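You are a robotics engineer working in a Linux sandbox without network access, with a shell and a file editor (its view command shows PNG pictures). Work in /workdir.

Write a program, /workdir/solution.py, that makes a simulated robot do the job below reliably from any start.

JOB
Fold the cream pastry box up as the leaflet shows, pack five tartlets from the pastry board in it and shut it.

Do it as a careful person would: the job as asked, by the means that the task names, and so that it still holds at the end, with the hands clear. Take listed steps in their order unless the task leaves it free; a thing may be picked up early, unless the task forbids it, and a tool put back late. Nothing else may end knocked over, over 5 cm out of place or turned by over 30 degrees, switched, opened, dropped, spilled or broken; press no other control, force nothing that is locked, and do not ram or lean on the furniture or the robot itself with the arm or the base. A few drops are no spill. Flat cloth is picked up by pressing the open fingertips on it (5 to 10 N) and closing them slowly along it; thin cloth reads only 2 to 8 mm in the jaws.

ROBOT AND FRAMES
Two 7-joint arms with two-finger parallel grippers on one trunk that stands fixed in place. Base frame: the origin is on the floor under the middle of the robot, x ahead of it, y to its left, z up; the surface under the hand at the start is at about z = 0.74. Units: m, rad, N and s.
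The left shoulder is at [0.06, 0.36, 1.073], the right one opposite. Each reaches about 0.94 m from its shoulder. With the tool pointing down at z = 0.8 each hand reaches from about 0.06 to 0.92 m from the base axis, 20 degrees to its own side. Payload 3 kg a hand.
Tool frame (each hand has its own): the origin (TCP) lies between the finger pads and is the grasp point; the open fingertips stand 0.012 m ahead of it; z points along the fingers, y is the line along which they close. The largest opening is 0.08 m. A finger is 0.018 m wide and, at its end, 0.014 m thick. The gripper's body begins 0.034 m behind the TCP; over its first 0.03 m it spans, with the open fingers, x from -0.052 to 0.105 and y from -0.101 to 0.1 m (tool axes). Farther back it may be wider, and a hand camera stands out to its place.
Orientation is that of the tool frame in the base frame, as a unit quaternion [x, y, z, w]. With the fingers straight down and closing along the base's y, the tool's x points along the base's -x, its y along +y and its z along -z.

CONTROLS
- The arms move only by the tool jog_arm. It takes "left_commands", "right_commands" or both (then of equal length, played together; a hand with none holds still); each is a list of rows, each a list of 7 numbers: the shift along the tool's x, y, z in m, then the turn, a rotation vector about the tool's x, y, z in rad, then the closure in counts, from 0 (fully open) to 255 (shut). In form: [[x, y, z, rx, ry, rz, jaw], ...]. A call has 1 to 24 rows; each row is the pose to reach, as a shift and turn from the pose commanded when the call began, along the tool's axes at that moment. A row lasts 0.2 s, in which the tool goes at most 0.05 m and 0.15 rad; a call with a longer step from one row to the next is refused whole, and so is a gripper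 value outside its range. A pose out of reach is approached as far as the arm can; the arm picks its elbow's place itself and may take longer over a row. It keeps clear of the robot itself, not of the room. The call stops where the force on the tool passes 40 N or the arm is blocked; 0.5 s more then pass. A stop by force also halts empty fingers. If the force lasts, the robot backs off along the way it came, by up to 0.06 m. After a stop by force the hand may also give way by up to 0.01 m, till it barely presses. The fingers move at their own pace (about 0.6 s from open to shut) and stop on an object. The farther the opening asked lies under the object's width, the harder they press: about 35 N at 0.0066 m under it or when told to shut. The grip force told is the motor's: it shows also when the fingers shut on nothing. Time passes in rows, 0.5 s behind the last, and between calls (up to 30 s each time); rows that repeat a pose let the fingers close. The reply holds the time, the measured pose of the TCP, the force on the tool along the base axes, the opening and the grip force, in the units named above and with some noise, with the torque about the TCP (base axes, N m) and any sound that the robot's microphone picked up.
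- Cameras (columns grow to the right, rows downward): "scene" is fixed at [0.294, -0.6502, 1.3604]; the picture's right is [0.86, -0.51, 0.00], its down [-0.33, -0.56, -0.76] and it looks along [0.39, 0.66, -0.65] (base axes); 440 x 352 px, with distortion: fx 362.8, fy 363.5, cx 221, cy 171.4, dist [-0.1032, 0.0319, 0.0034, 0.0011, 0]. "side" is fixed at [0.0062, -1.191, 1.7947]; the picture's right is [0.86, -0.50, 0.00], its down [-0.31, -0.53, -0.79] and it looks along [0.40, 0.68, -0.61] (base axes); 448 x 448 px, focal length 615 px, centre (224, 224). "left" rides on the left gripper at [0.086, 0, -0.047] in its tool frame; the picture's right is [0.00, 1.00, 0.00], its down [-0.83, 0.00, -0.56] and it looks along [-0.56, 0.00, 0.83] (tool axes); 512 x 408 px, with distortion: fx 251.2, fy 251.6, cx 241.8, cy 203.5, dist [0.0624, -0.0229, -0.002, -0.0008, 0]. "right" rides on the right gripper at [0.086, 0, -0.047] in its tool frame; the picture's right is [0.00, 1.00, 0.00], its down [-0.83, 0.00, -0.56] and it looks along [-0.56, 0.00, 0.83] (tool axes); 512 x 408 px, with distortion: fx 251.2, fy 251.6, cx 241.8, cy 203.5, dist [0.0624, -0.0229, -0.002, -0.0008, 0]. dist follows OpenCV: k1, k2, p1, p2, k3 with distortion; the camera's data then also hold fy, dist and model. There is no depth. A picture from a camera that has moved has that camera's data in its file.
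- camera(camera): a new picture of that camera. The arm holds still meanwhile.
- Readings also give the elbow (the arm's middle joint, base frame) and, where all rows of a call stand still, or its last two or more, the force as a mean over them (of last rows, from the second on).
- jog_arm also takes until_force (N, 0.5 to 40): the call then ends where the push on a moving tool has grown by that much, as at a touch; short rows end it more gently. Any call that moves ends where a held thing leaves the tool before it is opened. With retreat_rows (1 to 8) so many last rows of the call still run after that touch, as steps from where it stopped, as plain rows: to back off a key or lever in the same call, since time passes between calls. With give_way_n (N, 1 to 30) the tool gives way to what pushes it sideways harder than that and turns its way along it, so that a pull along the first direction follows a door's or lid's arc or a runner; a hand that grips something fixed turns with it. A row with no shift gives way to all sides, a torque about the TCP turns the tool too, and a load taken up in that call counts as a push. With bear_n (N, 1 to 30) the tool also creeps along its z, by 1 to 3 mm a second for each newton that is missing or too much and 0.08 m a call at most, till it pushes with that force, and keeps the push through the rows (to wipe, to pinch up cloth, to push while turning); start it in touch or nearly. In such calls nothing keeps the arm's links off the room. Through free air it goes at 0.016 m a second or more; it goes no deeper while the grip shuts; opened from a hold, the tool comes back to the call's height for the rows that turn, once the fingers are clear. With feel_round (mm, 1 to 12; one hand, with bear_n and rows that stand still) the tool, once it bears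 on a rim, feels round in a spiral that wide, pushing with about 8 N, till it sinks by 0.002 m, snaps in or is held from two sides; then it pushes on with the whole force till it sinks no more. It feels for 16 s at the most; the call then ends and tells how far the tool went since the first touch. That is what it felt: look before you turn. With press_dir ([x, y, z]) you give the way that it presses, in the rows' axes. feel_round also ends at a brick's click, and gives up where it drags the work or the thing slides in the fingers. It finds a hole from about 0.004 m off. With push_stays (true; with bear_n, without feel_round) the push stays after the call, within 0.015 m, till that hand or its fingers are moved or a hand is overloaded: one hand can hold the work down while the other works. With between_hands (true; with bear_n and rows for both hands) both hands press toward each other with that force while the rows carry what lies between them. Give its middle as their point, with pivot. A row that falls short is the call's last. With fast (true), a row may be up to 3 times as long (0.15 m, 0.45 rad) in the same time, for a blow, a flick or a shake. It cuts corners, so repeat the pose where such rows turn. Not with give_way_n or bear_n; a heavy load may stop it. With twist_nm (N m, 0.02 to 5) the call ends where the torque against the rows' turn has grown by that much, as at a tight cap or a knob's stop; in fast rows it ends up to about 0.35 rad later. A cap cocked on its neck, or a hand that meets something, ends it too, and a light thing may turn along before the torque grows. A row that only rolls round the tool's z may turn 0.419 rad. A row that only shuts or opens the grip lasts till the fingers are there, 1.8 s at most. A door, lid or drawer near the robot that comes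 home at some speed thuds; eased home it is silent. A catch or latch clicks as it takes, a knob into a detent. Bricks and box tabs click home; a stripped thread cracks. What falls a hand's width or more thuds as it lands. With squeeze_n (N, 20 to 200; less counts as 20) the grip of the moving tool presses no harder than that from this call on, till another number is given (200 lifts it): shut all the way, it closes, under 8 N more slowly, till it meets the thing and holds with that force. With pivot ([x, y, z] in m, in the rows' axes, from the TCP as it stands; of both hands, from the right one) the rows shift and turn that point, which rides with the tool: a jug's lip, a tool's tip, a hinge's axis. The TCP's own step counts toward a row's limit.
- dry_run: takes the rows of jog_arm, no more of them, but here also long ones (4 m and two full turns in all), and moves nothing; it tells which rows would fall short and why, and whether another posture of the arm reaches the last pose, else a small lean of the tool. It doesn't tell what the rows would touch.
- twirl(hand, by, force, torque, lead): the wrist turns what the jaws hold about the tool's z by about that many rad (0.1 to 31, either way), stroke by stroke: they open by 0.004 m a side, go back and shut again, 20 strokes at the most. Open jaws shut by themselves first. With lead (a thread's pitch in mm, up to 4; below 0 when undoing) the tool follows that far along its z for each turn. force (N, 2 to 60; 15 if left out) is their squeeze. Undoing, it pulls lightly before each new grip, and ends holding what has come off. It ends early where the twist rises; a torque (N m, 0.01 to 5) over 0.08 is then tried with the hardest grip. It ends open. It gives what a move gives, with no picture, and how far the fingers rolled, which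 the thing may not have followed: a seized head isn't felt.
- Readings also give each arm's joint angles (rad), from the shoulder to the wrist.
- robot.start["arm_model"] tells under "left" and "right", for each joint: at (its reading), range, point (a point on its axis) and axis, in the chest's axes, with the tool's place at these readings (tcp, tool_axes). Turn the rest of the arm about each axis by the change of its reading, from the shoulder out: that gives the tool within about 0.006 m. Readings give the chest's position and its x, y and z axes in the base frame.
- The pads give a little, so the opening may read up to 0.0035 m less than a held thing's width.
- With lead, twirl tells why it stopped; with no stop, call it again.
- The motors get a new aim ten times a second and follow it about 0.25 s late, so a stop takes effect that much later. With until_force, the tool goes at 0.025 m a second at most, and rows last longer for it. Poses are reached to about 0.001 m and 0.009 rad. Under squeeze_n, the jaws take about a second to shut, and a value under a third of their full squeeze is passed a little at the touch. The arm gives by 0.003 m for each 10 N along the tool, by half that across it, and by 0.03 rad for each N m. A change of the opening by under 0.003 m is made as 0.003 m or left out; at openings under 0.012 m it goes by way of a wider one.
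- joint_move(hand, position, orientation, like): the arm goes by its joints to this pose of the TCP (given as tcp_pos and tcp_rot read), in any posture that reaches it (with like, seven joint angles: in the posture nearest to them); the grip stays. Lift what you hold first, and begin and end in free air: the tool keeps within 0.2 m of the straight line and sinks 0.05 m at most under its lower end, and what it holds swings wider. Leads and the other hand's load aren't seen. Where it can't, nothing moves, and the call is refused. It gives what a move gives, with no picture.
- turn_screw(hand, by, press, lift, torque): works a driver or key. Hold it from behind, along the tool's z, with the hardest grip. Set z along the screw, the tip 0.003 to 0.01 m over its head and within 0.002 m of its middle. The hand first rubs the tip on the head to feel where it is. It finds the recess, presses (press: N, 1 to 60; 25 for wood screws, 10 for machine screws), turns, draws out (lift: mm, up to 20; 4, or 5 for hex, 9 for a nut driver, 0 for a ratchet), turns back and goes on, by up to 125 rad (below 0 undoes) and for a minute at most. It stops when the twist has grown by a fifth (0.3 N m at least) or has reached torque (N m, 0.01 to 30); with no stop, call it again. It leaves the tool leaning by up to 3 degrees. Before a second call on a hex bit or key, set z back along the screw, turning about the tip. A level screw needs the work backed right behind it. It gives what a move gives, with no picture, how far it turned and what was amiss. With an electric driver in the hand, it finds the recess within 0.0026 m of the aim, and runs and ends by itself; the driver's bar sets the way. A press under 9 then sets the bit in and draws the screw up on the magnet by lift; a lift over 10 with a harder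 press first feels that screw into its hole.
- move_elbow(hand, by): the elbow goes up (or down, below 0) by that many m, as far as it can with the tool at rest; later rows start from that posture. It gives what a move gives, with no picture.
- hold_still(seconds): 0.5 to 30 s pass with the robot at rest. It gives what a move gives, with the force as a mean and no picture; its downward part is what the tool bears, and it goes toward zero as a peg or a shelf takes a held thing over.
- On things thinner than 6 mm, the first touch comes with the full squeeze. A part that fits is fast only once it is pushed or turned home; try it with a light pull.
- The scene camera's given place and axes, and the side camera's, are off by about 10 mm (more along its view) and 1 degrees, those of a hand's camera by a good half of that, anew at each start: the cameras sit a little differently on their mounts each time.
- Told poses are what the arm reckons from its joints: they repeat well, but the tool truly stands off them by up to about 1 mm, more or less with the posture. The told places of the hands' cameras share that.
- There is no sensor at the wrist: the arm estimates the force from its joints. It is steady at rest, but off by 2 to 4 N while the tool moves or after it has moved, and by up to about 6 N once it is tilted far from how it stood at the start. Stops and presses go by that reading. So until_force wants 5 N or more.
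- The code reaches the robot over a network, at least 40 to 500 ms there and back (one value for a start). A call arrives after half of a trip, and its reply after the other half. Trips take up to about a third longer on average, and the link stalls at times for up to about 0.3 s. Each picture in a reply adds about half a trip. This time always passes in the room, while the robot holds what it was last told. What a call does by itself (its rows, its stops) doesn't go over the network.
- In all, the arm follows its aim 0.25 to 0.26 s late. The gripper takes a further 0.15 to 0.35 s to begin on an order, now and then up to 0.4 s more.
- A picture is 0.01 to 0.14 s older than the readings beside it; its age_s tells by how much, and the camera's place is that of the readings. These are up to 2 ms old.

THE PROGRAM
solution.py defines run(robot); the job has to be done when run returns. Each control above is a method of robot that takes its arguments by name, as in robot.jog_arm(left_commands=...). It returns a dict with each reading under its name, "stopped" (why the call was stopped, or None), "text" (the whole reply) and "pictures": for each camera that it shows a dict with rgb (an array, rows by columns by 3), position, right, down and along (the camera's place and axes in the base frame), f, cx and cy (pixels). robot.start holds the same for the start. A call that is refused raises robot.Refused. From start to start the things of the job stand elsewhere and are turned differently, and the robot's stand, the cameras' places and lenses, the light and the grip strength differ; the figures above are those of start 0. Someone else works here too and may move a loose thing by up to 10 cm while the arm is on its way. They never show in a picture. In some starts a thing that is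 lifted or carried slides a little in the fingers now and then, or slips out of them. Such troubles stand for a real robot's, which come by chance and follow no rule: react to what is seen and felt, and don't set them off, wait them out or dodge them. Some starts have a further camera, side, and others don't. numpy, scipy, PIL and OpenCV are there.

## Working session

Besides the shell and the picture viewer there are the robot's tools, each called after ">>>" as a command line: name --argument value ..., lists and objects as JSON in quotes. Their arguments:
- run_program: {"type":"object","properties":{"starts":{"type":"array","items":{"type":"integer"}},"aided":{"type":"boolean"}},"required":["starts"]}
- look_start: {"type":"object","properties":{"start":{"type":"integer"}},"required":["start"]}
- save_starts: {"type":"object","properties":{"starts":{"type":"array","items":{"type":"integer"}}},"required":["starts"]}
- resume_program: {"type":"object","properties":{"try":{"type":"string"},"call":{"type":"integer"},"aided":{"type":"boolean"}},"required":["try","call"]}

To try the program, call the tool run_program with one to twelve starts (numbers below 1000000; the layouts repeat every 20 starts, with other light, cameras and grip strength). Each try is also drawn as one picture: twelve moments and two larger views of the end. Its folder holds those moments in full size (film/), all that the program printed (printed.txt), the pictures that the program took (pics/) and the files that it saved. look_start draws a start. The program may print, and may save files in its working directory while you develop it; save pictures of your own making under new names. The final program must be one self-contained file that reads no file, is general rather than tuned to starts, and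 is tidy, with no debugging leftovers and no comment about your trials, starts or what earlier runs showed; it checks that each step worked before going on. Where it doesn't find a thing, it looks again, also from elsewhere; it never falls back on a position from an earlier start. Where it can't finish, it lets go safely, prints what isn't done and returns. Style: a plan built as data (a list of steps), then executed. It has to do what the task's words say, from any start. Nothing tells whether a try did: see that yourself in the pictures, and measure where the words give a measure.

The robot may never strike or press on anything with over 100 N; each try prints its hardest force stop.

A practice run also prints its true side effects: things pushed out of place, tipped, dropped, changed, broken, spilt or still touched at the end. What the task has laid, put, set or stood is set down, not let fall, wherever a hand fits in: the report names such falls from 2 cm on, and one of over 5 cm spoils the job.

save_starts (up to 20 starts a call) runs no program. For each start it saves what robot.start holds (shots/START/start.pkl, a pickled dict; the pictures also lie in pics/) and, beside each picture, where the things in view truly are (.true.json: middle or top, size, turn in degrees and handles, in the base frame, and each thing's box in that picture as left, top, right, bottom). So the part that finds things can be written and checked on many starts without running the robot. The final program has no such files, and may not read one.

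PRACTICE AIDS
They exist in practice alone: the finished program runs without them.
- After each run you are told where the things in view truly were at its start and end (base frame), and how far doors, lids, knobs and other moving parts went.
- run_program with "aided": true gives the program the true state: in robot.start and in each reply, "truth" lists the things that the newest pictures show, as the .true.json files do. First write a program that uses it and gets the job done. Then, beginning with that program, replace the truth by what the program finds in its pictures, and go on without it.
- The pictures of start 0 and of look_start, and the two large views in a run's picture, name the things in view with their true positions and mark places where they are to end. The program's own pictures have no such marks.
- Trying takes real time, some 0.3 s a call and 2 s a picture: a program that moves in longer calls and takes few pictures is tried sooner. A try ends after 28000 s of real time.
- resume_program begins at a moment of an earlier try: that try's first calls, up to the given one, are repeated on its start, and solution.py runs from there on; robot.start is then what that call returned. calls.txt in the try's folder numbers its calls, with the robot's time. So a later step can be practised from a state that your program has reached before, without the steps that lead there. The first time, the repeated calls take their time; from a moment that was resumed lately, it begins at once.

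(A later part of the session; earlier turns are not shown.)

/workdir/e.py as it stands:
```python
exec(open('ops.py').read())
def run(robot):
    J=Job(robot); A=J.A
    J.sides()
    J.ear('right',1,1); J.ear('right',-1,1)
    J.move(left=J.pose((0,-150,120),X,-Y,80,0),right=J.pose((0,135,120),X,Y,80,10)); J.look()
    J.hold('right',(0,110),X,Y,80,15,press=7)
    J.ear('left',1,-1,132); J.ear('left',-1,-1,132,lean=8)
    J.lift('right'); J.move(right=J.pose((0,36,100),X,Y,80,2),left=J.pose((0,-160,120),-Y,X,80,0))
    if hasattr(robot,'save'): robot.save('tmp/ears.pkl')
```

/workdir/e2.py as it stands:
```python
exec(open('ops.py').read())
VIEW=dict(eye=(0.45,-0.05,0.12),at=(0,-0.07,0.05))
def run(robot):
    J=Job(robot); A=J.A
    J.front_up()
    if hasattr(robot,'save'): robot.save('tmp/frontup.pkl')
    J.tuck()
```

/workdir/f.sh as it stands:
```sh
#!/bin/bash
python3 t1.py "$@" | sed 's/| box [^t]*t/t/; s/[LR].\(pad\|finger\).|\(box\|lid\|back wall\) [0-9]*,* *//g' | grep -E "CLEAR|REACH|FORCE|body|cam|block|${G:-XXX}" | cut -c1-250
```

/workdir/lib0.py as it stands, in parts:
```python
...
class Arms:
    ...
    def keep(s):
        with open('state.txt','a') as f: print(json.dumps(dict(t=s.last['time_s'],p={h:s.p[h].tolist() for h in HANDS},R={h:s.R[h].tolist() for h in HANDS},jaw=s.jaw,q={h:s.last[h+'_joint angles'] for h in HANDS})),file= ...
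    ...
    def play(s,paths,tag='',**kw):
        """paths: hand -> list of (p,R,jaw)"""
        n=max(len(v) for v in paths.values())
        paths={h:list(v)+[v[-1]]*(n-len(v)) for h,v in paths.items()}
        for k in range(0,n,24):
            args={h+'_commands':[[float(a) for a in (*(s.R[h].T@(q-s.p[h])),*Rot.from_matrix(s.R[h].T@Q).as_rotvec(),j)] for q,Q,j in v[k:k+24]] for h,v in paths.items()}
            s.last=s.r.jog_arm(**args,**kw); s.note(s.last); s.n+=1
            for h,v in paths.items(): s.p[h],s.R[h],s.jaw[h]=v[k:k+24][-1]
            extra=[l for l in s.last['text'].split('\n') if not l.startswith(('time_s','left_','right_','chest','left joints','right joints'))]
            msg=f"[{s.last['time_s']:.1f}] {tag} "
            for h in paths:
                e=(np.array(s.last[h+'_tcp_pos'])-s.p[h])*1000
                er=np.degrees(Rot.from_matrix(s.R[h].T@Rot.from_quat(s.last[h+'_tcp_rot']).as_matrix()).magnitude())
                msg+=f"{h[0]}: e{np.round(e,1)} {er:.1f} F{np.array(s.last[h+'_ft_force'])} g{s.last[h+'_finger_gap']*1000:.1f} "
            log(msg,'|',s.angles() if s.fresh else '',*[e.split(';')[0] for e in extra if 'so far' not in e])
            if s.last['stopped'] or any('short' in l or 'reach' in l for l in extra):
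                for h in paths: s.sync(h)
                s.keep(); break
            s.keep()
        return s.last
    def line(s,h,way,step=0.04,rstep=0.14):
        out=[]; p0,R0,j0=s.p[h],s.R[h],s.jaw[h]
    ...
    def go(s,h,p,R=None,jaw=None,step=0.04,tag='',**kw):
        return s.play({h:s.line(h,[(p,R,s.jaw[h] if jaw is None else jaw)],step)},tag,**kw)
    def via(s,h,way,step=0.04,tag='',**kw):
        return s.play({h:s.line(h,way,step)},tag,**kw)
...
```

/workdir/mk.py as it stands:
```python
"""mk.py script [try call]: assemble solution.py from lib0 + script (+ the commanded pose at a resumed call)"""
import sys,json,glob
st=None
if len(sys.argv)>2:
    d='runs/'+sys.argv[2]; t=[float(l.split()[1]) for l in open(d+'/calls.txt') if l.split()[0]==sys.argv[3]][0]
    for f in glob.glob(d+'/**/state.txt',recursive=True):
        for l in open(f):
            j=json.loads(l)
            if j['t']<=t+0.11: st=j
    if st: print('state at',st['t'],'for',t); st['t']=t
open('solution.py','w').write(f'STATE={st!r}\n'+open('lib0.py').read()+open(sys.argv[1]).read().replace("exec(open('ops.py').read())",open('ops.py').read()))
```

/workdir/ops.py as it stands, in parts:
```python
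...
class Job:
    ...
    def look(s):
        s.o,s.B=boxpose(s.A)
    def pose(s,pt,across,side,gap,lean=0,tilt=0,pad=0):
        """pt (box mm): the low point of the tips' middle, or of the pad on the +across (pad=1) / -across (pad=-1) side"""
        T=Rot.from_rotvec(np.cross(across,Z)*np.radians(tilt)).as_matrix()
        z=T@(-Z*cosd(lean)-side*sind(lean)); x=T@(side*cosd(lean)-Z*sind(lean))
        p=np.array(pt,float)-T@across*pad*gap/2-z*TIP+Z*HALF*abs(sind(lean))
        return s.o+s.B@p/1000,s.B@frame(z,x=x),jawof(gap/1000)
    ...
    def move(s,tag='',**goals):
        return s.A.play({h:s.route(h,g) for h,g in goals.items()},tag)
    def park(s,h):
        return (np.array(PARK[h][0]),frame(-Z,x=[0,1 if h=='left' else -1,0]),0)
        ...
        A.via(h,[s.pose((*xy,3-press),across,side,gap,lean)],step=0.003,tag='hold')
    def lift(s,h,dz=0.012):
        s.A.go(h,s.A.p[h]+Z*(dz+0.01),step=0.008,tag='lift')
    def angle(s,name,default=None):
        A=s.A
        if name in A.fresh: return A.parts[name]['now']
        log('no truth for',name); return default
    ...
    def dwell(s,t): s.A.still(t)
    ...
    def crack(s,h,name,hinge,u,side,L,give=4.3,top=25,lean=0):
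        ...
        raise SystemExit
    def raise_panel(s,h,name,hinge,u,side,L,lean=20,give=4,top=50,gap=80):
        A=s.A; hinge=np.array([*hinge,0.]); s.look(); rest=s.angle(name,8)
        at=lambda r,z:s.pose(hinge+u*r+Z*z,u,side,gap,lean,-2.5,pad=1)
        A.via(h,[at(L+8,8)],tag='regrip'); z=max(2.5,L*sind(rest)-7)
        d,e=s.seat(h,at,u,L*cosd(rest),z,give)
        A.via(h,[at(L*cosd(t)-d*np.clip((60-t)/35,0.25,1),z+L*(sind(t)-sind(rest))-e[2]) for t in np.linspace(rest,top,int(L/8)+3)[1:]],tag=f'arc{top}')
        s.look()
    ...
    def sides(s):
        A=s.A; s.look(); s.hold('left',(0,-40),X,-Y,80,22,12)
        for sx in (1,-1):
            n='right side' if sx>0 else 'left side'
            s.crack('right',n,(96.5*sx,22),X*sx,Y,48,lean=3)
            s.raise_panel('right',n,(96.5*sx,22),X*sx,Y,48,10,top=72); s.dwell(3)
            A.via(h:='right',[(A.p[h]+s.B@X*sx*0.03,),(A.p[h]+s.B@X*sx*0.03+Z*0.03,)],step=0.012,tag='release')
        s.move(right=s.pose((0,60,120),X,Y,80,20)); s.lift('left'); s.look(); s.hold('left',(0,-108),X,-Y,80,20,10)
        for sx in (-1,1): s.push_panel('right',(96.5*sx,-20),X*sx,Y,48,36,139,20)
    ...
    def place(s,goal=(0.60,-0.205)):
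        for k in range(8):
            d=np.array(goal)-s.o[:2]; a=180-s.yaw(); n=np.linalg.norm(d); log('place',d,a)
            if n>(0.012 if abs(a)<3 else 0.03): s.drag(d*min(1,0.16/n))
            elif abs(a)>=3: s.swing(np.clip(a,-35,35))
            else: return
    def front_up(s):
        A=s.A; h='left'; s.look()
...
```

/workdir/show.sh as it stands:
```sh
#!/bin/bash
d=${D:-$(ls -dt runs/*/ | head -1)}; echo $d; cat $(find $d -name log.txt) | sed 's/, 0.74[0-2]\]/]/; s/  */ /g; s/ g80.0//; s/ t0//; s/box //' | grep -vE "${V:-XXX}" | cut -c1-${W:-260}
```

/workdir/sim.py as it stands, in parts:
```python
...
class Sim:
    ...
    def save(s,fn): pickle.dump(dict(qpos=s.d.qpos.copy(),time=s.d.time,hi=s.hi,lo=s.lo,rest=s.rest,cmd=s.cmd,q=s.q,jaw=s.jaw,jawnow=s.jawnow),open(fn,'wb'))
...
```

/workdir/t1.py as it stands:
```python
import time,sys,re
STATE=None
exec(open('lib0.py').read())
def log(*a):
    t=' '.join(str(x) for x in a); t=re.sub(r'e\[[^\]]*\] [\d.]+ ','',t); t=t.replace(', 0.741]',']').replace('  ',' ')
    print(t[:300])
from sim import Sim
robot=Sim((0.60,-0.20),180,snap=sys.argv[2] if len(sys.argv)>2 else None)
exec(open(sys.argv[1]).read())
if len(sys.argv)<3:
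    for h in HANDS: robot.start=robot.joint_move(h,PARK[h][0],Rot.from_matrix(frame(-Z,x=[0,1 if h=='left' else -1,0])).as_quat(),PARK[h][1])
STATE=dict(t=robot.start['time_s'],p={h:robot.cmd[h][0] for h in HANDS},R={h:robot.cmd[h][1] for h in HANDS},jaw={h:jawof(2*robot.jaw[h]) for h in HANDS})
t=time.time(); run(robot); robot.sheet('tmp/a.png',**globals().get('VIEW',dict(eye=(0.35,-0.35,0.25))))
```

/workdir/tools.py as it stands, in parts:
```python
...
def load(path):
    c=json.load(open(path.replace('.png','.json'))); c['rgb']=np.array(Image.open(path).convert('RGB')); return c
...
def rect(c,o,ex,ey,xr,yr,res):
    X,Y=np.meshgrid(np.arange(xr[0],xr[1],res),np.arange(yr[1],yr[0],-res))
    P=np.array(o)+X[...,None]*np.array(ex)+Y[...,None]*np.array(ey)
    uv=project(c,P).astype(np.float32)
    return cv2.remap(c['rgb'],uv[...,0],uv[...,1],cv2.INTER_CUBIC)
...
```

```bash
cd /workdir
python3 - <<'E'
s=open('ops.py').read()
s=s.replace('''    def lift(s,h,dz=0.012):''','''    def brace(s,h,u,d=7):
        s.A.go(h,s.A.p[h]+s.B@u*d/1000,step=0.004,tag='brace'); s.look()
    def lift(s,h,dz=0.012):''')
s=s.replace('''def raise_panel(s,h,name,hinge,u,side,L,lean=20,give=4,top=50,gap=80):
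        A=s.A; hinge=np.array([*hinge,0.]); s.look(); rest=s.angle(name,8)''','''def raise_panel(s,h,name,hinge,u,side,L,lean=20,give=4,top=50,gap=80,over=False):
        A=s.A; hinge=np.array([*hinge,0.]); s.look(); rest=0 if over else s.angle(name,8)''')
s=s.replace('''A.via(h,[at(L+8,8)],tag='regrip'); z=max(2.5,L*sind(rest)-7)''','''(s.move('to edge',**{h:at(L+8,8)}) if over else A.via(h,[at(L+8,8)],tag='regrip')); z=-6 if over else max(2.5,L*sind(rest)-7)''')
s=s.replace('''            s.crack('right',n,(96.5*sx,22),X*sx,Y,48,lean=3)
            s.raise_panel('right',n,(96.5*sx,22),X*sx,Y,48,10,top=72); s.dwell(3)''','''            s.brace('left',X*sx,6 if sx>0 else 9)
            if sx<0: s.crack('right',n,(96.5*sx,22),X*sx,Y,48,lean=3)
            s.raise_panel('right',n,(96.5*sx,22),X*sx,Y,48,10,top=72,over=sx>0); s.dwell(3)''')
open('ops.py','w').write(s)
s=open('e.py').read().replace("    J.sides()","    J.place((0.572,-0.205)); J.sides()")
open('e.py','w').write(s)
s=open('t1.py').read().replace("Sim((0.60,-0.20),180,","Sim((0.572,-0.20),180,edge=0.457,")
open('t1.py','w').write(s)
E
G="arc|push1|ear off" ./f.sh e.py | tail -20; python3 mk.py e.py 018_start0 17
```

```text
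[13.3] arc72 r: F[-5.7 -0.1 5.1] g80.5 t0 RS=72 {R.pada|right side 13}
[23.7] arc25 r: F[13.4 -0.6 2.3] g81.0 t0 LS=25 RS=39 {R.fingerb|table 1, R.padb|left side 14}
[30.7] arc72 r: F[ 4.2 -0.2 1.1] g80.4 t0 LS=73 RS=39 {R.padb|left side 12}
[45.9] push139 r: F[ 5.9 -0.3 5.2] g80.5 t0 LBE=-3 LFE=-2 LS=133 RS=39 WT=1 {L.pada|front wall 12, L.padb|front wall 12, R.padb|left side 8}
[55.2] push139 r: F[-5.8 -0.2 5.2] g80.5 t0 LS=78 RBE=-3 RFE=-2 RS=133 WT=1 {L.pada|front wall 12, L.padb|front wall 12, R.pada|right side 8}
[68.2] ear off r: F[ 0. -0. -0.] g80.0 t0 LS=78 RBE=82 RS=79 WT=1 {R.fingera|right back ear 1, L.pada|front wall 12, L.padb|front wall 12}
[78.4] ear off r: F[-0. -0. -0.] g80.0 t0 LBE=82 LS=79 RBE=81 RS=79 WT=1 {R.fingerb|left back ear 1, L.pada|front wall 12, L.padb|front wall 12}
[92.8] ear off l: F[ 0. 0. -0.] g80.0 t0 LBE=82 LS=79 RBE=81 RFE=79 RS=79 {L.fingerb|right front ear 1, }
[102.9] ear off l: F[-0. 0. -0.] g80.0 t0 LBE=82 LFE=77 LS=79 RBE=81 RFE=79 RS=79 {L.fingera|left front ear 1, L.fingerb|right front ear 0}
state at 34.8 for 34.8
```

>>> resume_program --try "018_start0" --call 17 --aided true

```text
start 0: the program crashed; ended at 232 s after 82 calls; force stops 7, the hardest at 60 N; side effects: none; picture: runs/025_start0/film.png
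truly, at the start (base frame, m): cream pastry box middle [0.665, -0.058, 0.741], turned 169.0 degrees; tartlet middle [0.637, 0.191, 0.761], turned -83.0 degrees; cream pastry box inside top [0.665, -0.059, 0.743], turned 169.0 degrees; tartlet middle [0.717, 0.164, 0.761], turned -58.0 degrees; tartlet middle [0.557, 0.217, 0.761], turned -108.0 degrees; tartlet middle [0.702, 0.253, 0.761], turned -8.0 degrees; tartlet middle [0.622, 0.28, 0.761], turned -33.0 degrees; cream pastry box back wall middle [0.646, -0.154, 0.741], turned to -0.0 degrees (shut 90.0, open 0.0); cream pastry box right back ear middle [0.528, -0.131, 0.741], turned to 0.0 degrees (shut 90.0, open 0.0); cream pastry box right lid wing middle [0.52, -0.228, 0.741], turned to 0.0 degrees (shut 90.0, open 0.0); cream pastry box lid middle [0.629, -0.246, 0.741], turned to 0.0 degrees (shut 90.0, open 0.0); cream pastry box right side middle [0.546, -0.035, 0.741], turned to 0.0 degrees (shut 90.0, open 0.0); cream pastry box lid flap middle [0.612, -0.333, 0.741], turned to 0.0 degrees (shut 90.0, open 0.0); cream pastry box left back ear middle [0.765, -0.176, 0.741], turned to 0.0 degrees (shut 90.0, open 0.0); cream pastry box left lid wing middle [0.736, -0.269, 0.741], turned to 0.0 degrees (shut 90.0, open 0.0); cream pastry box left side middle [0.783, -0.081, 0.741], turned to 0.0 degrees (shut 90.0, open 0.0)
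truly, at the end (base frame, m): cream pastry box middle [0.514, -0.211, 0.742], turned -176.0 degrees; tartlet middle [0.637, 0.191, 0.761], turned -83.0 degrees; cream pastry box inside top [0.514, -0.212, 0.743], turned -176.0 degrees; tartlet middle [0.717, 0.164, 0.761], turned -58.0 degrees; tartlet middle [0.557, 0.217, 0.761], turned -108.0 degrees; tartlet middle [0.702, 0.253, 0.761], turned -8.0 degrees; tartlet middle [0.622, 0.28, 0.761], turned -33.0 degrees; cream pastry box back wall middle [0.522, -0.309, 0.742], turned to -0.0 degrees (shut 90.0, open 0.0); cream pastry box inner wall middle [0.503, -0.059, 0.742], turned to 0.0 degrees (shut 90.0, open 0.0); cream pastry box wall top middle [0.505, -0.085, 0.742], turned to -0.0 degrees (shut 90.0, open 0.0); cream pastry box front wall middle [0.507, -0.113, 0.742], turned to -0.0 degrees (shut 90.0, open 0.0); cream pastry box right side middle [0.394, -0.22, 0.742], turned to -0.0 degrees (shut 90.0, open 0.0); cream pastry box left side middle [0.635, -0.202, 0.742], turned to 0.0 degrees (shut 90.0, open 0.0); cream pastry box right back ear middle [0.401, -0.317, 0.742], turned to 0.1 degrees (shut 90.0, open 0.0); cream pastry box left back ear middle [0.642, -0.299, 0.742], turned to 0.0 degrees (shut 90.0, open 0.0); cream pastry box lid middle [0.529, -0.402, 0.742], turned to 0.1 degrees (shut 90.0, open 0.0)
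truly, parts that move: cream pastry box back wall turns from 90 (shut) to 0 (open) degrees: -0 at the start, -0 to -0 on the way, -0 at the end; cream pastry box right back ear turns from 90 (shut) to 0 (open) degrees: 0 at the start, 0 to 0.1 on the way, 0.1 at the end; cream pastry box right lid wing turns from 90 (shut) to 0 (open) degrees: 0 at the start, 0 to 0 on the way, 0 at the end; cream pastry box lid turns from 90 (shut) to 0 (open) degrees: 0 at the start, 0 to 0.2 on the way, 0.1 at the end; cream pastry box right side turns from 90 (shut) to 0 (open) degrees: 0 at the start, 0 to 0 on the way, -0 at the end; cream pastry box lid flap turns from 90 (shut) to 0 (open) degrees: 0 at the start, 0 to 0 on the way, 0 at the end; cream pastry box left back ear turns from 90 (shut) to 0 (open) degrees: 0 at the start, 0 to 0 on the way, 0 at the end; cream pastry box left lid wing turns from 90 (shut) to 0 (open) degrees: 0 at the start, 0 to 0 on the way, 0 at the end
Traceback (most recent call last):
  File "solution.py", line 254, in run
    if hasattr(robot,'save'): robot.save('tmp/ears.pkl')
                              ~~~~~~~~~~^^^^^^^^^^^^^^^^
TypeError: Robot.__getattr__.<locals>.call() takes 0 positional arguments but 1 was given
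```

```bash
cd /workdir && V="to hold|to edge|regrip|to ear|to push" ./show.sh
```

```text
runs/025_start0/
state restored
place [-0.03237148 0.0010014 ] 0.6999554770480074
[38.5] hold r: e[0.3 0.1 4. ] 0.1 F[-1.8 0.8 10.7] | [0.604, -0.206] 179.0 
[40.5] drag r: e[ 2.2 -0.4 4.1] 0.2 F[ 3.5 -0.7 9.9] g79.5 | [0.571, -0.204] -179.0 
[41.8] lift r: e[-0.3 0.5 0.7] 0.4 F[0.2 1. 1. ] | [0.57, -0.204] -179.0 
place [ 0.00219079 -0.00114668] -0.8365227481857005
[47.1] hold l: e[ 2.4 -6.6 43.9] 4.2 F[-2.8 1.1 6.4] | [0.571, -0.203] -179.0 stopped in row 11 (left hand): the force on the tool passed its limit at 40 N (the readings are from after the stop) (hand on the other arm)
[48.1] brace l: e[ 2.1 2. -0.7] 0.4 F[2. 1.2 2.7] | [0.57, -0.203] -179.0 
[54.6] in r: e[ 1.3 -1.9 2. ] 0.8 F[1.5 0.1 1.7] | [0.57, -0.204] -179.0 
[59.2] in r: e[-4. -1.4 7.3] 0.9 F[1. 2.7 0.8] | [0.574, -0.203] -179.0 stopped in row 20 (right hand): the force on the tool passed its limit at 40 N (the readings are from after the stop)
[60.8] in+ r: e[-6.6 -1.3 7.2] 0.9 F[0.7 2.2 1.7] | [0.577, -0.203] -179.0 stopped in row 5 (right hand): the force on the tool passed its limit at 40 N (the readings are from after the stop)
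[62.6] in+ r: e[-4.9 -0.7 7.1] 0.9 F[1.2 1. 1.9] | [0.584, -0.202] -179.0 stopped in row 5 (right hand): the force on the tool passed its limit at 40 N (the readings are from after the stop)
[64.7] in+ r: e[-4.6 0. 7.1] 0.9 F[-0.4 0.6 1.7] | [0.59, -0.201] -179.0 stopped in row 5 (right hand): the force on the tool passed its limit at 40 N (the readings are from after the stop)
[66.9] arc72 r: e[ 0.6 -0.2 -0.2] 0.3 F[-1.2 1.2 0. ] | [0.593, -0.201] -179.0 
[70.6] still L [-0.09, -2.27, 0.08] R [-1.3, 1.19, -0.03] [0.593, -0.201] -179.0 
[72.4] release r: e[ 0.1 -0.4 -0.5] 0.2 F[0.9 3. 1.7] | [0.593, -0.201] -179.0 
[73.7] brace l: e[ 4.5 -2.9 21.9] 2.2 F[-1.5 -0.9 -0.7] | [0.593, -0.201] -179.0 
[78.7] in r: e[2.7 0. 1.5] 0.7 F[3.5 0.9 6.3] | [0.591, -0.202] -179.0 
[79.6] in+ r: e[ 2.8 -0.5 1.5] 0.6 F[3.9 0.2 5.6] | [0.588, -0.202] -179.0 
[80.4] in+ r: e[ 2.4 -0.6 1.7] 0.5 F[3.5 1. 4.2] | [0.585, -0.203] -179.0 
[81.4] in+ r: e[ 2.1 -0.4 1.8] 0.5 F[4. 0.8 4.7] | [0.581, -0.203] -179.0 
[83.7] arc25 r: e[ 0.7 -0.2 -0.7] 0.3 F[-1.2 0.9 3.1] | [0.578, -0.203] -178.0 
[85.1] release r: e[ 0.2 0.7 -0.9] 0.3 F[-1.1 1. 0.5] | [0.578, -0.203] -178.0 
[88.3] in r: e[ 2.8 -0.2 2.2] 0.6 F[5.3 0.7 4.7] | [0.576, -0.203] -178.0 
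[89.2] in+ r: e[2.8 0. 2.2] 0.6 F[5.1 0.4 5.4] | [0.574, -0.204] -178.0 
[90.0] in+ r: e[ 2.7 -0.1 2.1] 0.6 F[5.6 0.4 4.8] | [0.571, -0.204] -178.0 
[90.8] in+ r: e[ 2.4 -0.1 2.3] 0.6 F[4.6 0.7 5.5] | [0.568, -0.204] -178.0 
[93.1] arc25 r: e[ 0.6 0.2 -1. ] 0.2 F[0.5 1.5 1. ] | [0.565, -0.204] -178.0 
[94.5] release r: e[ 0.2 -0. -0.7] 0.2 F[-1. 1.5 0.8] | [0.565, -0.204] -178.0 
[97.5] in r: e[ 0.6 0.2 -0.1] 0.1 F[3.2 1.8 3.9] | [0.561, -0.205] -178.0 
[98.6] in+ r: e[0.8 0. 0.1] 0.1 F[3.1 1.6 4.5] | [0.555, -0.205] -177.0 
[99.6] in+ r: e[ 0. -0.2 0.2] 0.2 F[2.5 1. 4.8] | [0.55, -0.206] -177.0 
[100.8] in+ r: e[ 1. -0.2 0.2] 0.2 F[ 3.2 -0.2 4.6] | [0.544, -0.207] -177.0 
[103.1] arc25 r: e[ 1.3 -1.2 -3.4] 1.2 F[ 8. 1.1 -5. ] | [0.542, -0.207] -177.0 
[104.7] release r: e[ 0.5 0.4 -1.2] 0.3 F[-0.5 -0.2 1.6] | [0.542, -0.207] -177.0 
[108.3] in r: e[ 4. -0.2 1.7] 0.5 F[9.6 0.5 2.8] | [0.541, -0.207] -177.0 
[109.2] in+ r: e[ 4.4 -0.2 1.7] 0.4 F[10.3 0.3 2.6] | [0.54, -0.207] -177.0 
[111.4] arc25 r: e[ 3.3 -4.8 -8.3] 2.9 F[ 20. -2.9 -19.1] | [0.537, -0.208] -177.0 
[113.0] still L [-22.02, 5.17, 19.67] R [20.06, -2.89, -18.85] [0.537, -0.208] -177.0 
[114.5] release r: e[-0.1 0. -0.5] 0.2 F[-0.2 3.1 1.9] | [0.537, -0.208] -177.0 
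[117.7] in r: e[-0. 0.4 -0.5] 0.2 F[0.5 2. 1.5] | [0.532, -0.209] -177.0 
[118.9] in+ r: e[ 0.4 -0.2 -0.4] 0.1 F[0.5 1.6 1.4] | [0.526, -0.21] -176.0 
[119.9] in+ r: e[ 0.1 -0.5 -0.4] 0.2 F[1.2 0.2 1.4] | [0.521, -0.21] -176.0 
[121.2] in+ r: e[-0.1 0.2 0.1] 0.2 F[0.6 0.1 1.3] | [0.514, -0.211] -176.0 
[123.4] arc72 r: e[ 1.1 -0. -0.7] 0.3 F[ 4.6 -0.2 -2.2] | [0.514, -0.211] -176.0 
[127.0] still L [-5.29, 1.78, 4.23] R [4.34, -0.16, -2.15] [0.514, -0.211] -176.0 
[128.9] release r: e[ 0.4 0.3 -0.2] 0.1 F[ 0.1 -0.2 1. ] | [0.514, -0.211] -176.0 
[130.6] r: e[ 0.5 -0.3 -0.3] 0.2 F[0.2 2.1 0.2] | [0.514, -0.211] -176.0 
[131.8] lift l: e[ 3.6 -2.4 22.7] 2.1 F[-2.4 0.6 -0.2] | [0.514, -0.211] -176.0 
[135.9] hold l: e[ 4.2 -4.5 19.2] 2.0 F[-2.1 -0.4 -0.1] | [0.514, -0.211] -176.0 
[142.3] push139 r: e[-0.2 0.2 -0.2] 0.3 F[0.1 1.2 0.9] | [0.514, -0.211] -176.0 
[149.0] still L [-1.33, -1.15, 0.91] R [0.09, 1.12, 0.87] [0.514, -0.211] -176.0 
[150.8] off r: e[-0.2 0.4 -0.4] 0.0 F[-1.4 2.3 1.9] | [0.514, -0.211] -176.0 
[157.7] push139 r: e[ 0.3 0. -0.6] 0.2 F[-1.3 2.7 0.7] | [0.514, -0.211] -176.0 
[164.3] still L [-0.47, -0.42, -0.24] R [-1.34, 2.66, 0.72] [0.514, -0.211] -176.0 
[166.3] off r: e[-0.5 -0.3 -0. ] 0.2 F[0.4 1.3 1.2] | [0.514, -0.211] -176.0 
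[173.6] ear sweep r: e[-0.7 0.4 -0.9] 0.2 F[-0.4 0.3 0.7] | [0.514, -0.211] -176.0 
[178.2] still L [-0.36, 1.58, 1.05] R [-0.45, 0.23, 0.68] [0.514, -0.211] -176.0 
[180.6] ear off r: e[-0.2 -0.3 -0.7] 0.2 F[ 0.1 -0.2 0.4] | [0.514, -0.211] -176.0 
[187.7] ear sweep r: e[ 0.3 -0.3 -0.3] 0.2 F[-0.2 0.1 0.6] | [0.514, -0.211] -176.0 
[192.3] still L [-0.53, -1.16, 2.11] R [-0.29, 0.09, 0.62] [0.514, -0.211] -176.0 
[194.7] ear off r: e[ 0.1 -0.2 -0.8] 0.2 F[-1.2 -1.1 -0.6] | [0.514, -0.211] -176.0 
[196.8] l: e[ 2.4 -0. 18. ] 2.3 F[-0.8 -0.4 0.7] r: e[ 0.3 -0.4 -0.8] 0.3 F[ 0.4 -0.7 -0.4] g80.0 | [0.514, -0.211] -176.0 
[199.8] hold r: e[0. 0. 7.] 0.2 F[-4.9 0.9 23.2] g79.8 | [0.514, -0.211] -176.0 
[206.5] ear sweep l: e[ 4.4 -2.7 20.5] 2.3 F[0.5 0.6 0.5] | [0.514, -0.211] -176.0 
[211.1] still L [0.51, 0.74, 0.61] R [-4.59, 1.15, 23.12] [0.514, -0.211] -176.0 
[213.6] ear off l: e[ 2.8 -1.6 18.9] 2.3 F[-0.9 0.2 -1.7] | [0.514, -0.211] -176.0 
[220.6] ear sweep l: e[ 4.2 -2.8 21.4] 2.1 F[-0.8 0.1 -0.5] | [0.514, -0.211] -176.0 
[225.3] still L [-0.69, 0.06, -0.46] R [-4.36, 1.21, 23.05] [0.514, -0.211] -176.0 
[227.7] ear off l: e[ 2.8 -1.1 20. ] 2.2 F[-2.4 3.9 0.3] | [0.514, -0.211] -176.0 
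[228.9] lift r: e[ 0.3 -0.2 -0.8] 0.2 F[-0.1 1.2 0.5] | [0.514, -0.211] -176.0 
[232.4] r: e[ 0.3 -0.2 -0.4] 0.2 F[-0.3 -0.1 0.5] l: e[ 2.6 -0.2 17.2] 2.3 F[-0.9 2.8 0.9] g80.0 | [0.514, -0.211] -176.0 
```

```bash
cd /workdir
python3 - <<'E'
s=open('ops.py').read()
s=s.replace('''at=lambda r,z:s.pose(hinge+u*r+Z*z,u,side,gap,lean,-2.5,pad=1)
        (s.move''','''at=lambda r,z:s.pose(hinge+u*r+Z*z,u,side,gap,lean,-12 if over else -2.5,pad=1)
        (s.move''')
s=s.replace("            else: return\n","            else: break\n        s.move(right=s.park('right'))\n")
open('ops.py','w').write(s)
s=open('lib0.py').read()
s=s.replace("                s.keep(); break\n","                s.keep()\n                if not kw.get('until_force'): raise SystemExit\n                break\n")
s+='''def snap(robot,fn):
    if type(robot).__name__=='Sim': robot.save('tmp/'+fn+'.pkl')
'''
open('lib0.py','w').write(s)
for f in ('e.py','e2.py'):
    import re
    s=open(f).read(); s=re.sub(r"if hasattr\(robot,'save'\): robot.save\('tmp/(\w+).pkl'\)",r"snap(robot,'\1')",s); open(f,'w').write(s)
E
G="arc|push1|ear off" ./f.sh e.py | tail -20; python3 mk.py e.py 018_start0 17
```

```text
[12.8] arc72 r: F[-3.9 -0.1 0.4] g80.3 t0 RS=72 {R.pada|right side 11}
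[23.2] arc25 r: F[13.5 -0.6 2.3] g81.0 t0 LS=25 RS=39 {R.fingerb|table 1, R.padb|left side 14}
[30.2] arc72 r: F[ 4.1 -0.2 1.1] g80.4 t0 LS=73 RS=39 {R.padb|left side 11}
[45.4] push139 r: F[ 5.9 -0.3 5.2] g80.5 t0 LBE=-3 LFE=-2 LS=133 RS=39 WT=1 {L.pada|front wall 12, L.padb|front wall 12, R.padb|left side 8}
[54.7] push139 r: F[-5.9 -0.2 5.2] g80.5 t0 LS=78 RBE=-3 RFE=-2 RS=133 WT=1 {L.pada|front wall 12, L.padb|front wall 12, R.pada|right side 8}
[67.7] ear off r: F[ 0. -0. -0.] g80.0 t0 LS=78 RBE=82 RS=79 WT=1 {R.fingera|right back ear 1, L.pada|front wall 12, L.padb|front wall 12}
[77.9] ear off r: F[-0. -0. -0.] g80.0 t0 LBE=82 LS=79 RBE=81 RS=79 WT=1 {R.fingerb|left back ear 1, L.pada|front wall 12, L.padb|front wall 12}
[92.3] ear off l: F[ 0. 0. -0.] g80.0 t0 LBE=82 LS=79 RBE=81 RFE=79 RS=79 {L.fingerb|right front ear 1, }
[102.4] ear off l: F[-0. 0. -0.] g80.0 t0 LBE=82 LFE=77 LS=79 RBE=81 RFE=79 RS=79 {L.fingera|left front ear 1, L.fingerb|right front ear 0}
state at 34.8 for 34.8
```

>>> resume_program --try "018_start0" --call 17 --aided true

```text
start 0: the program ran to its end; ended at 191 s after 59 calls; force stops 0; side effects: none; picture: runs/026_start0/film.png
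truly, at the start (base frame, m): cream pastry box middle [0.665, -0.058, 0.741], turned 169.0 degrees; tartlet middle [0.637, 0.191, 0.761], turned -83.0 degrees; cream pastry box inside top [0.665, -0.059, 0.743], turned 169.0 degrees; tartlet middle [0.717, 0.164, 0.761], turned -58.0 degrees; tartlet middle [0.557, 0.217, 0.761], turned -108.0 degrees; tartlet middle [0.702, 0.253, 0.761], turned -8.0 degrees; tartlet middle [0.622, 0.28, 0.761], turned -33.0 degrees; cream pastry box back wall middle [0.646, -0.154, 0.741], turned to -0.0 degrees (shut 90.0, open 0.0); cream pastry box right back ear middle [0.528, -0.131, 0.741], turned to 0.0 degrees (shut 90.0, open 0.0); cream pastry box right lid wing middle [0.52, -0.228, 0.741], turned to 0.0 degrees (shut 90.0, open 0.0); cream pastry box lid middle [0.629, -0.246, 0.741], turned to 0.0 degrees (shut 90.0, open 0.0); cream pastry box right side middle [0.546, -0.035, 0.741], turned to 0.0 degrees (shut 90.0, open 0.0); cream pastry box lid flap middle [0.612, -0.333, 0.741], turned to 0.0 degrees (shut 90.0, open 0.0); cream pastry box left back ear middle [0.765, -0.176, 0.741], turned to 0.0 degrees (shut 90.0, open 0.0); cream pastry box left lid wing middle [0.736, -0.269, 0.741], turned to 0.0 degrees (shut 90.0, open 0.0); cream pastry box left side middle [0.783, -0.081, 0.741], turned to 0.0 degrees (shut 90.0, open 0.0)
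truly, at the end (base frame, m): cream pastry box middle [0.572, -0.205, 0.742], turned -180.0 degrees; tartlet middle [0.637, 0.191, 0.761], turned -83.0 degrees; cream pastry box inside top [0.572, -0.207, 0.743], turned -180.0 degrees; tartlet middle [0.717, 0.164, 0.761], turned -58.0 degrees; tartlet middle [0.557, 0.217, 0.761], turned -108.0 degrees; tartlet middle [0.702, 0.253, 0.761], turned -8.0 degrees; tartlet middle [0.622, 0.28, 0.761], turned -33.0 degrees; cream pastry box left back ear middle [0.648, -0.28, 0.771], turned to 79.4 degrees (shut 90.0, open 0.0); cream pastry box back wall middle [0.573, -0.303, 0.742], turned to -0.0 degrees (shut 90.0, open 0.0); cream pastry box inner wall middle [0.571, -0.052, 0.742], turned to -0.0 degrees (shut 90.0, open 0.0); cream pastry box wall top middle [0.571, -0.079, 0.742], turned to 0.3 degrees (shut 90.0, open 0.0); cream pastry box left side middle [0.674, -0.204, 0.765], turned to 77.4 degrees (shut 90.0, open 0.0); cream pastry box front wall middle [0.572, -0.107, 0.741], turned to 0.0 degrees (shut 90.0, open 0.0); cream pastry box left front ear middle [0.646, -0.127, 0.771], turned to 75.6 degrees (shut 90.0, open 0.0); cream pastry box right side middle [0.451, -0.206, 0.742], turned to 0.0 degrees (shut 90.0, open 0.0); cream pastry box right back ear middle [0.452, -0.304, 0.742], turned to 0.3 degrees (shut 90.0, open 0.0)
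truly, parts that move: cream pastry box back wall turns from 90 (shut) to 0 (open) degrees: -0 at the start, -0 to -0 on the way, -0 at the end; cream pastry box right back ear turns from 90 (shut) to 0 (open) degrees: 0 at the start, 0 to 0.3 on the way, 0.3 at the end; cream pastry box right lid wing turns from 90 (shut) to 0 (open) degrees: 0 at the start, 0 to 0 on the way, 0 at the end; cream pastry box lid turns from 90 (shut) to 0 (open) degrees: 0 at the start, 0 to 0.2 on the way, 0.1 at the end; cream pastry box right side turns from 90 (shut) to 0 (open) degrees: 0 at the start, 0 to 0 on the way, 0 at the end; cream pastry box lid flap turns from 90 (shut) to 0 (open) degrees: 0 at the start, 0 to 0 on the way, 0 at the end; cream pastry box left back ear turns from 90 (shut) to 0 (open) degrees: 0 at the start, -1.8 to 139.2 on the way, 79.4 at the end; cream pastry box left lid wing turns from 90 (shut) to 0 (open) degrees: 0 at the start, 0 to 0 on the way, 0 at the end
```

```bash
cd /workdir && V="to hold|to edge|regrip|to ear|to push" ./show.sh
```

```text
runs/026_start0/
state restored
place [-0.03237148 0.0010014 ] 0.6999554770480074
[38.5] hold r: e[0.3 0.1 4. ] 0.1 F[-1.8 0.8 10.7] | [0.604, -0.206] 179.0 
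[40.5] drag r: e[ 2.2 -0.4 4.1] 0.2 F[ 3.5 -0.7 9.9] g79.5 | [0.571, -0.204] -179.0 
[41.8] lift r: e[-0.3 0.5 0.7] 0.4 F[0.2 1. 1. ] | [0.57, -0.204] -179.0 
place [ 0.00219079 -0.00114668] -0.8365227481857005
[44.2] r: e[-0.7 0.3 0.7] 0.1 F[0.8 1. 1.6] | [0.57, -0.204] -179.0 
[48.5] hold l: e[ 1.6 -0.9 12. ] 0.3 F[-5.7 5.7 22.4] | [0.571, -0.205] -179.0 
[49.5] brace l: e[ 6.5 -0.4 12.2] 0.5 F[ 5.2 1.7 17.9] | [0.57, -0.204] -179.0 
[54.4] in r: e[-9.4 1.3 7.1] 2.4 F[-15.3 -0.5 32.7] | [0.569, -0.204] -179.0 
[55.6] in+ r: e[-3. 1. 7.4] 1.8 F[-2.4 0.1 31.8] g79.5 | [0.569, -0.204] -179.0 
[56.4] in+ r: e[-5.1 1.1 7.3] 1.8 F[-5.5 -0.4 32.9] | [0.569, -0.204] -179.0 
[58.8] arc72 r: e[-0.3 0.4 0. ] 0.3 F[0.2 2.2 1.1] | [0.569, -0.204] -179.0 
[62.5] still L [1.85, 3.9, 19.51] R [0.29, 2.23, 1.12] [0.569, -0.204] -179.0 
[64.3] release r: e[-0.3 0.1 0. ] 0.4 F[-0.1 0.5 -0.4] | [0.569, -0.204] -179.0 
[65.5] brace l: e[-0.2 -1.8 12.1] 0.2 F[-10.1 5.8 23.5] | [0.572, -0.206] -179.0 
[70.3] in r: e[ 4.3 -0.1 3.7] 0.8 F[11.9 1.7 4. ] | [0.572, -0.206] -179.0 
[72.6] arc25 r: e[ 3.8 -1.5 2.7] 1.1 F[12.8 0.6 2.8] | [0.571, -0.206] -180.0 LS=27
[74.2] still L [-8.85, 2.48, 22.41] R [12.57, 0.58, 2.95] [0.571, -0.206] -180.0 LS=27
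[75.4] release r: e[-0.8 -0. 1.1] 0.3 F[0.5 2.5 1.5] | [0.571, -0.206] -180.0 LS=10
[79.2] in r: e[3.8 0.4 2.9] 1.2 F[9.5 1.7 2.7] | [0.571, -0.206] -180.0 LS=12
[81.5] arc72 r: e[ 1.2 -0. 1.3] 0.8 F[4. 1.7 1.8] | [0.571, -0.206] -180.0 LS=73
[85.1] still L [-8.16, 1.71, 22.02] R [3.78, 1.35, 2.24] [0.571, -0.206] -180.0 LS=73
[86.9] release r: e[-0.3 0.3 0.4] 0.6 F[-0.8 1.8 0.8] | [0.571, -0.206] -180.0 LS=39
[88.6] r: e[-1.1 0.6 0.2] 0.5 F[ 0.3 2.5 -0.1] | [0.571, -0.206] -180.0 LS=39
[89.8] lift l: e[ 0.6 0.1 -0. ] 0.3 F[-0.6 0.1 1.6] | [0.572, -0.205] -180.0 LS=39
[93.9] hold l: e[ 0.8 -0.6 10. ] 0.3 F[-7.5 6.5 22.8] | [0.572, -0.205] -180.0 LS=39
[100.3] push139 r: e[ 1.4 -0. 1.8] 0.7 F[3.9 1.6 4.7] | [0.572, -0.205] -180.0 LFE=-1 LS=135
[107.0] still L [-4.51, 4.78, 22.17] R [3.44, 1.42, 4.46] [0.572, -0.205] -180.0 LBE=-2 LFE=-2 LS=136
[108.8] off r: e[-0.2 0.4 0.5] 0.3 F[-0.7 0.9 -0.2] | [0.572, -0.205] -180.0 LBE=-1 LFE=-1 LS=79
[115.8] push139 r: e[ 0. 0.7 -0.2] 0.5 F[0.2 2.9 1. ] | [0.572, -0.205] -180.0 LFE=-1 LS=79
[122.4] still L [-4.37, 4.69, 22.03] R [0.1, 2.74, 1.01] [0.572, -0.205] -180.0 LFE=-1 LS=79
[124.3] off r: e[-0.5 -0.4 0.1] 0.5 F[-0.3 1.8 1.5] | [0.572, -0.205] -180.0 LFE=-1 LS=79
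[131.5] ear sweep r: e[-0.1 0.1 0. ] 0.5 F[-0.5 1.3 1.1] | [0.572, -0.205] -180.0 LBE=-1 LFE=-1
[136.2] still L [-4.45, 4.84, 21.95] R [-0.17, 1.12, 1.12] [0.572, -0.205] -180.0 LBE=-1 LFE=-1
[138.6] ear off r: e[-0.6 0.2 -0.3] 0.4 F[0.4 0.3 0.4] | [0.572, -0.205] -180.0 LBE=-1 LFE=-1
[145.7] ear sweep r: e[-0.3 -0.1 0.1] 0.6 F[ 0.3 -0.6 2. ] | [0.572, -0.205] -180.0 LBE=139 LFE=-1 LS=76
[150.3] still L [-4.21, 5.63, 21.43] R [0.35, -0.6, 1.95] [0.572, -0.205] -180.0 LBE=139 LFE=-1 LS=75
[152.7] ear off r: e[-0.1 0.2 0.1] 0.6 F[0.2 0.6 0.2] | [0.572, -0.205] -180.0 LBE=79 LFE=-1 LS=74
[155.5] l: e[ 0.7 -0.1 -0.3] 0.5 F[-1.3 -0.1 1.6] r: e[-1. 0.2 0.3] 0.3 F[0.4 0.9 1.2] g80.0 | [0.572, -0.205] -180.0 LBE=79 LFE=-1
[158.6] hold r: e[-0.3 -0.1 6.8] 0.1 F[-4.7 1.4 19.3] | [0.572, -0.205] -180.0 LBE=79
[165.4] ear sweep l: e[ 1.1 -0.2 0.6] 0.3 F[ 1. 2. -0.8] | [0.572, -0.205] -180.0 LBE=79
[170.0] still L [0.93, 2.14, -0.69] R [-4.66, 1.65, 19.22] [0.572, -0.205] -180.0 LBE=79
[172.4] ear off l: e[0.4 0.8 0.5] 0.3 F[ 0.5 0.3 -1.4] | [0.572, -0.205] -180.0 LBE=79 LFE=-1
[179.5] ear sweep l: e[0.9 0.5 0.4] 0.3 F[ 0.3 1.7 -0.6] | [0.572, -0.205] -180.0 LBE=79 LFE=132 LS=78
[184.1] still L [0.31, 1.48, -0.5] R [-4.47, 1.61, 19.07] [0.572, -0.205] -180.0 LBE=79 LFE=132 LS=78
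[186.6] ear off l: e[0.1 0.9 0.8] 0.1 F[-0.5 -1. 0.7] | [0.572, -0.205] -180.0 LBE=79 LFE=76
[187.8] lift r: e[-0.5 -0.4 0.4] 0.5 F[-0.5 1.1 0.1] | [0.572, -0.205] -180.0 LBE=79 LFE=76
[191.2] r: e[-0.8 0.6 0.5] 0.4 F[ 0.1 -0.4 0. ] l: e[ 0.5 -0.1 0.9] 0.1 F[-0.6 -0.8 -0.5] g80.0 | [0.572, -0.205] -180.0 LBE=79 LFE=76 LS=77
```

```bash
cd /workdir && python3 - <<'E'
from tools import *
import glob
ims=[]
for n in range(20):
    c=load(glob.glob(f'shots/{n}/pics/*scene.png')[0])
    xr=(0.25,1.0);yr=(-0.65,0.5)
    a=rect(c,(0,0,0.74),(1,0,0),(0,1,0),xr,yr,0.0036)
    a=np.ascontiguousarray(a)
    for x in (0.4,0.5,0.8): cv2.line(a,(int((x-xr[0])/0.0036),0),(int((x-xr[0])/0.0036),a.shape[0]),(0,0,255),1)
    for y in (0,-0.4): cv2.line(a,(0,int((yr[1]-y)/0.0036)),(a.shape[1],int((yr[1]-y)/0.0036)),(0,0,255),1)
    cv2.putText(a,str(n),(3,14),0,0.5,(255,255,0),2)
    ims.append(a)
ims.append(ims[0]*0)
Image.fromarray(np.vstack([np.hstack(ims[i:i+7]) for i in (0,7,14)])).save('tmp/a.png')
E
```

```text
(no output)
```

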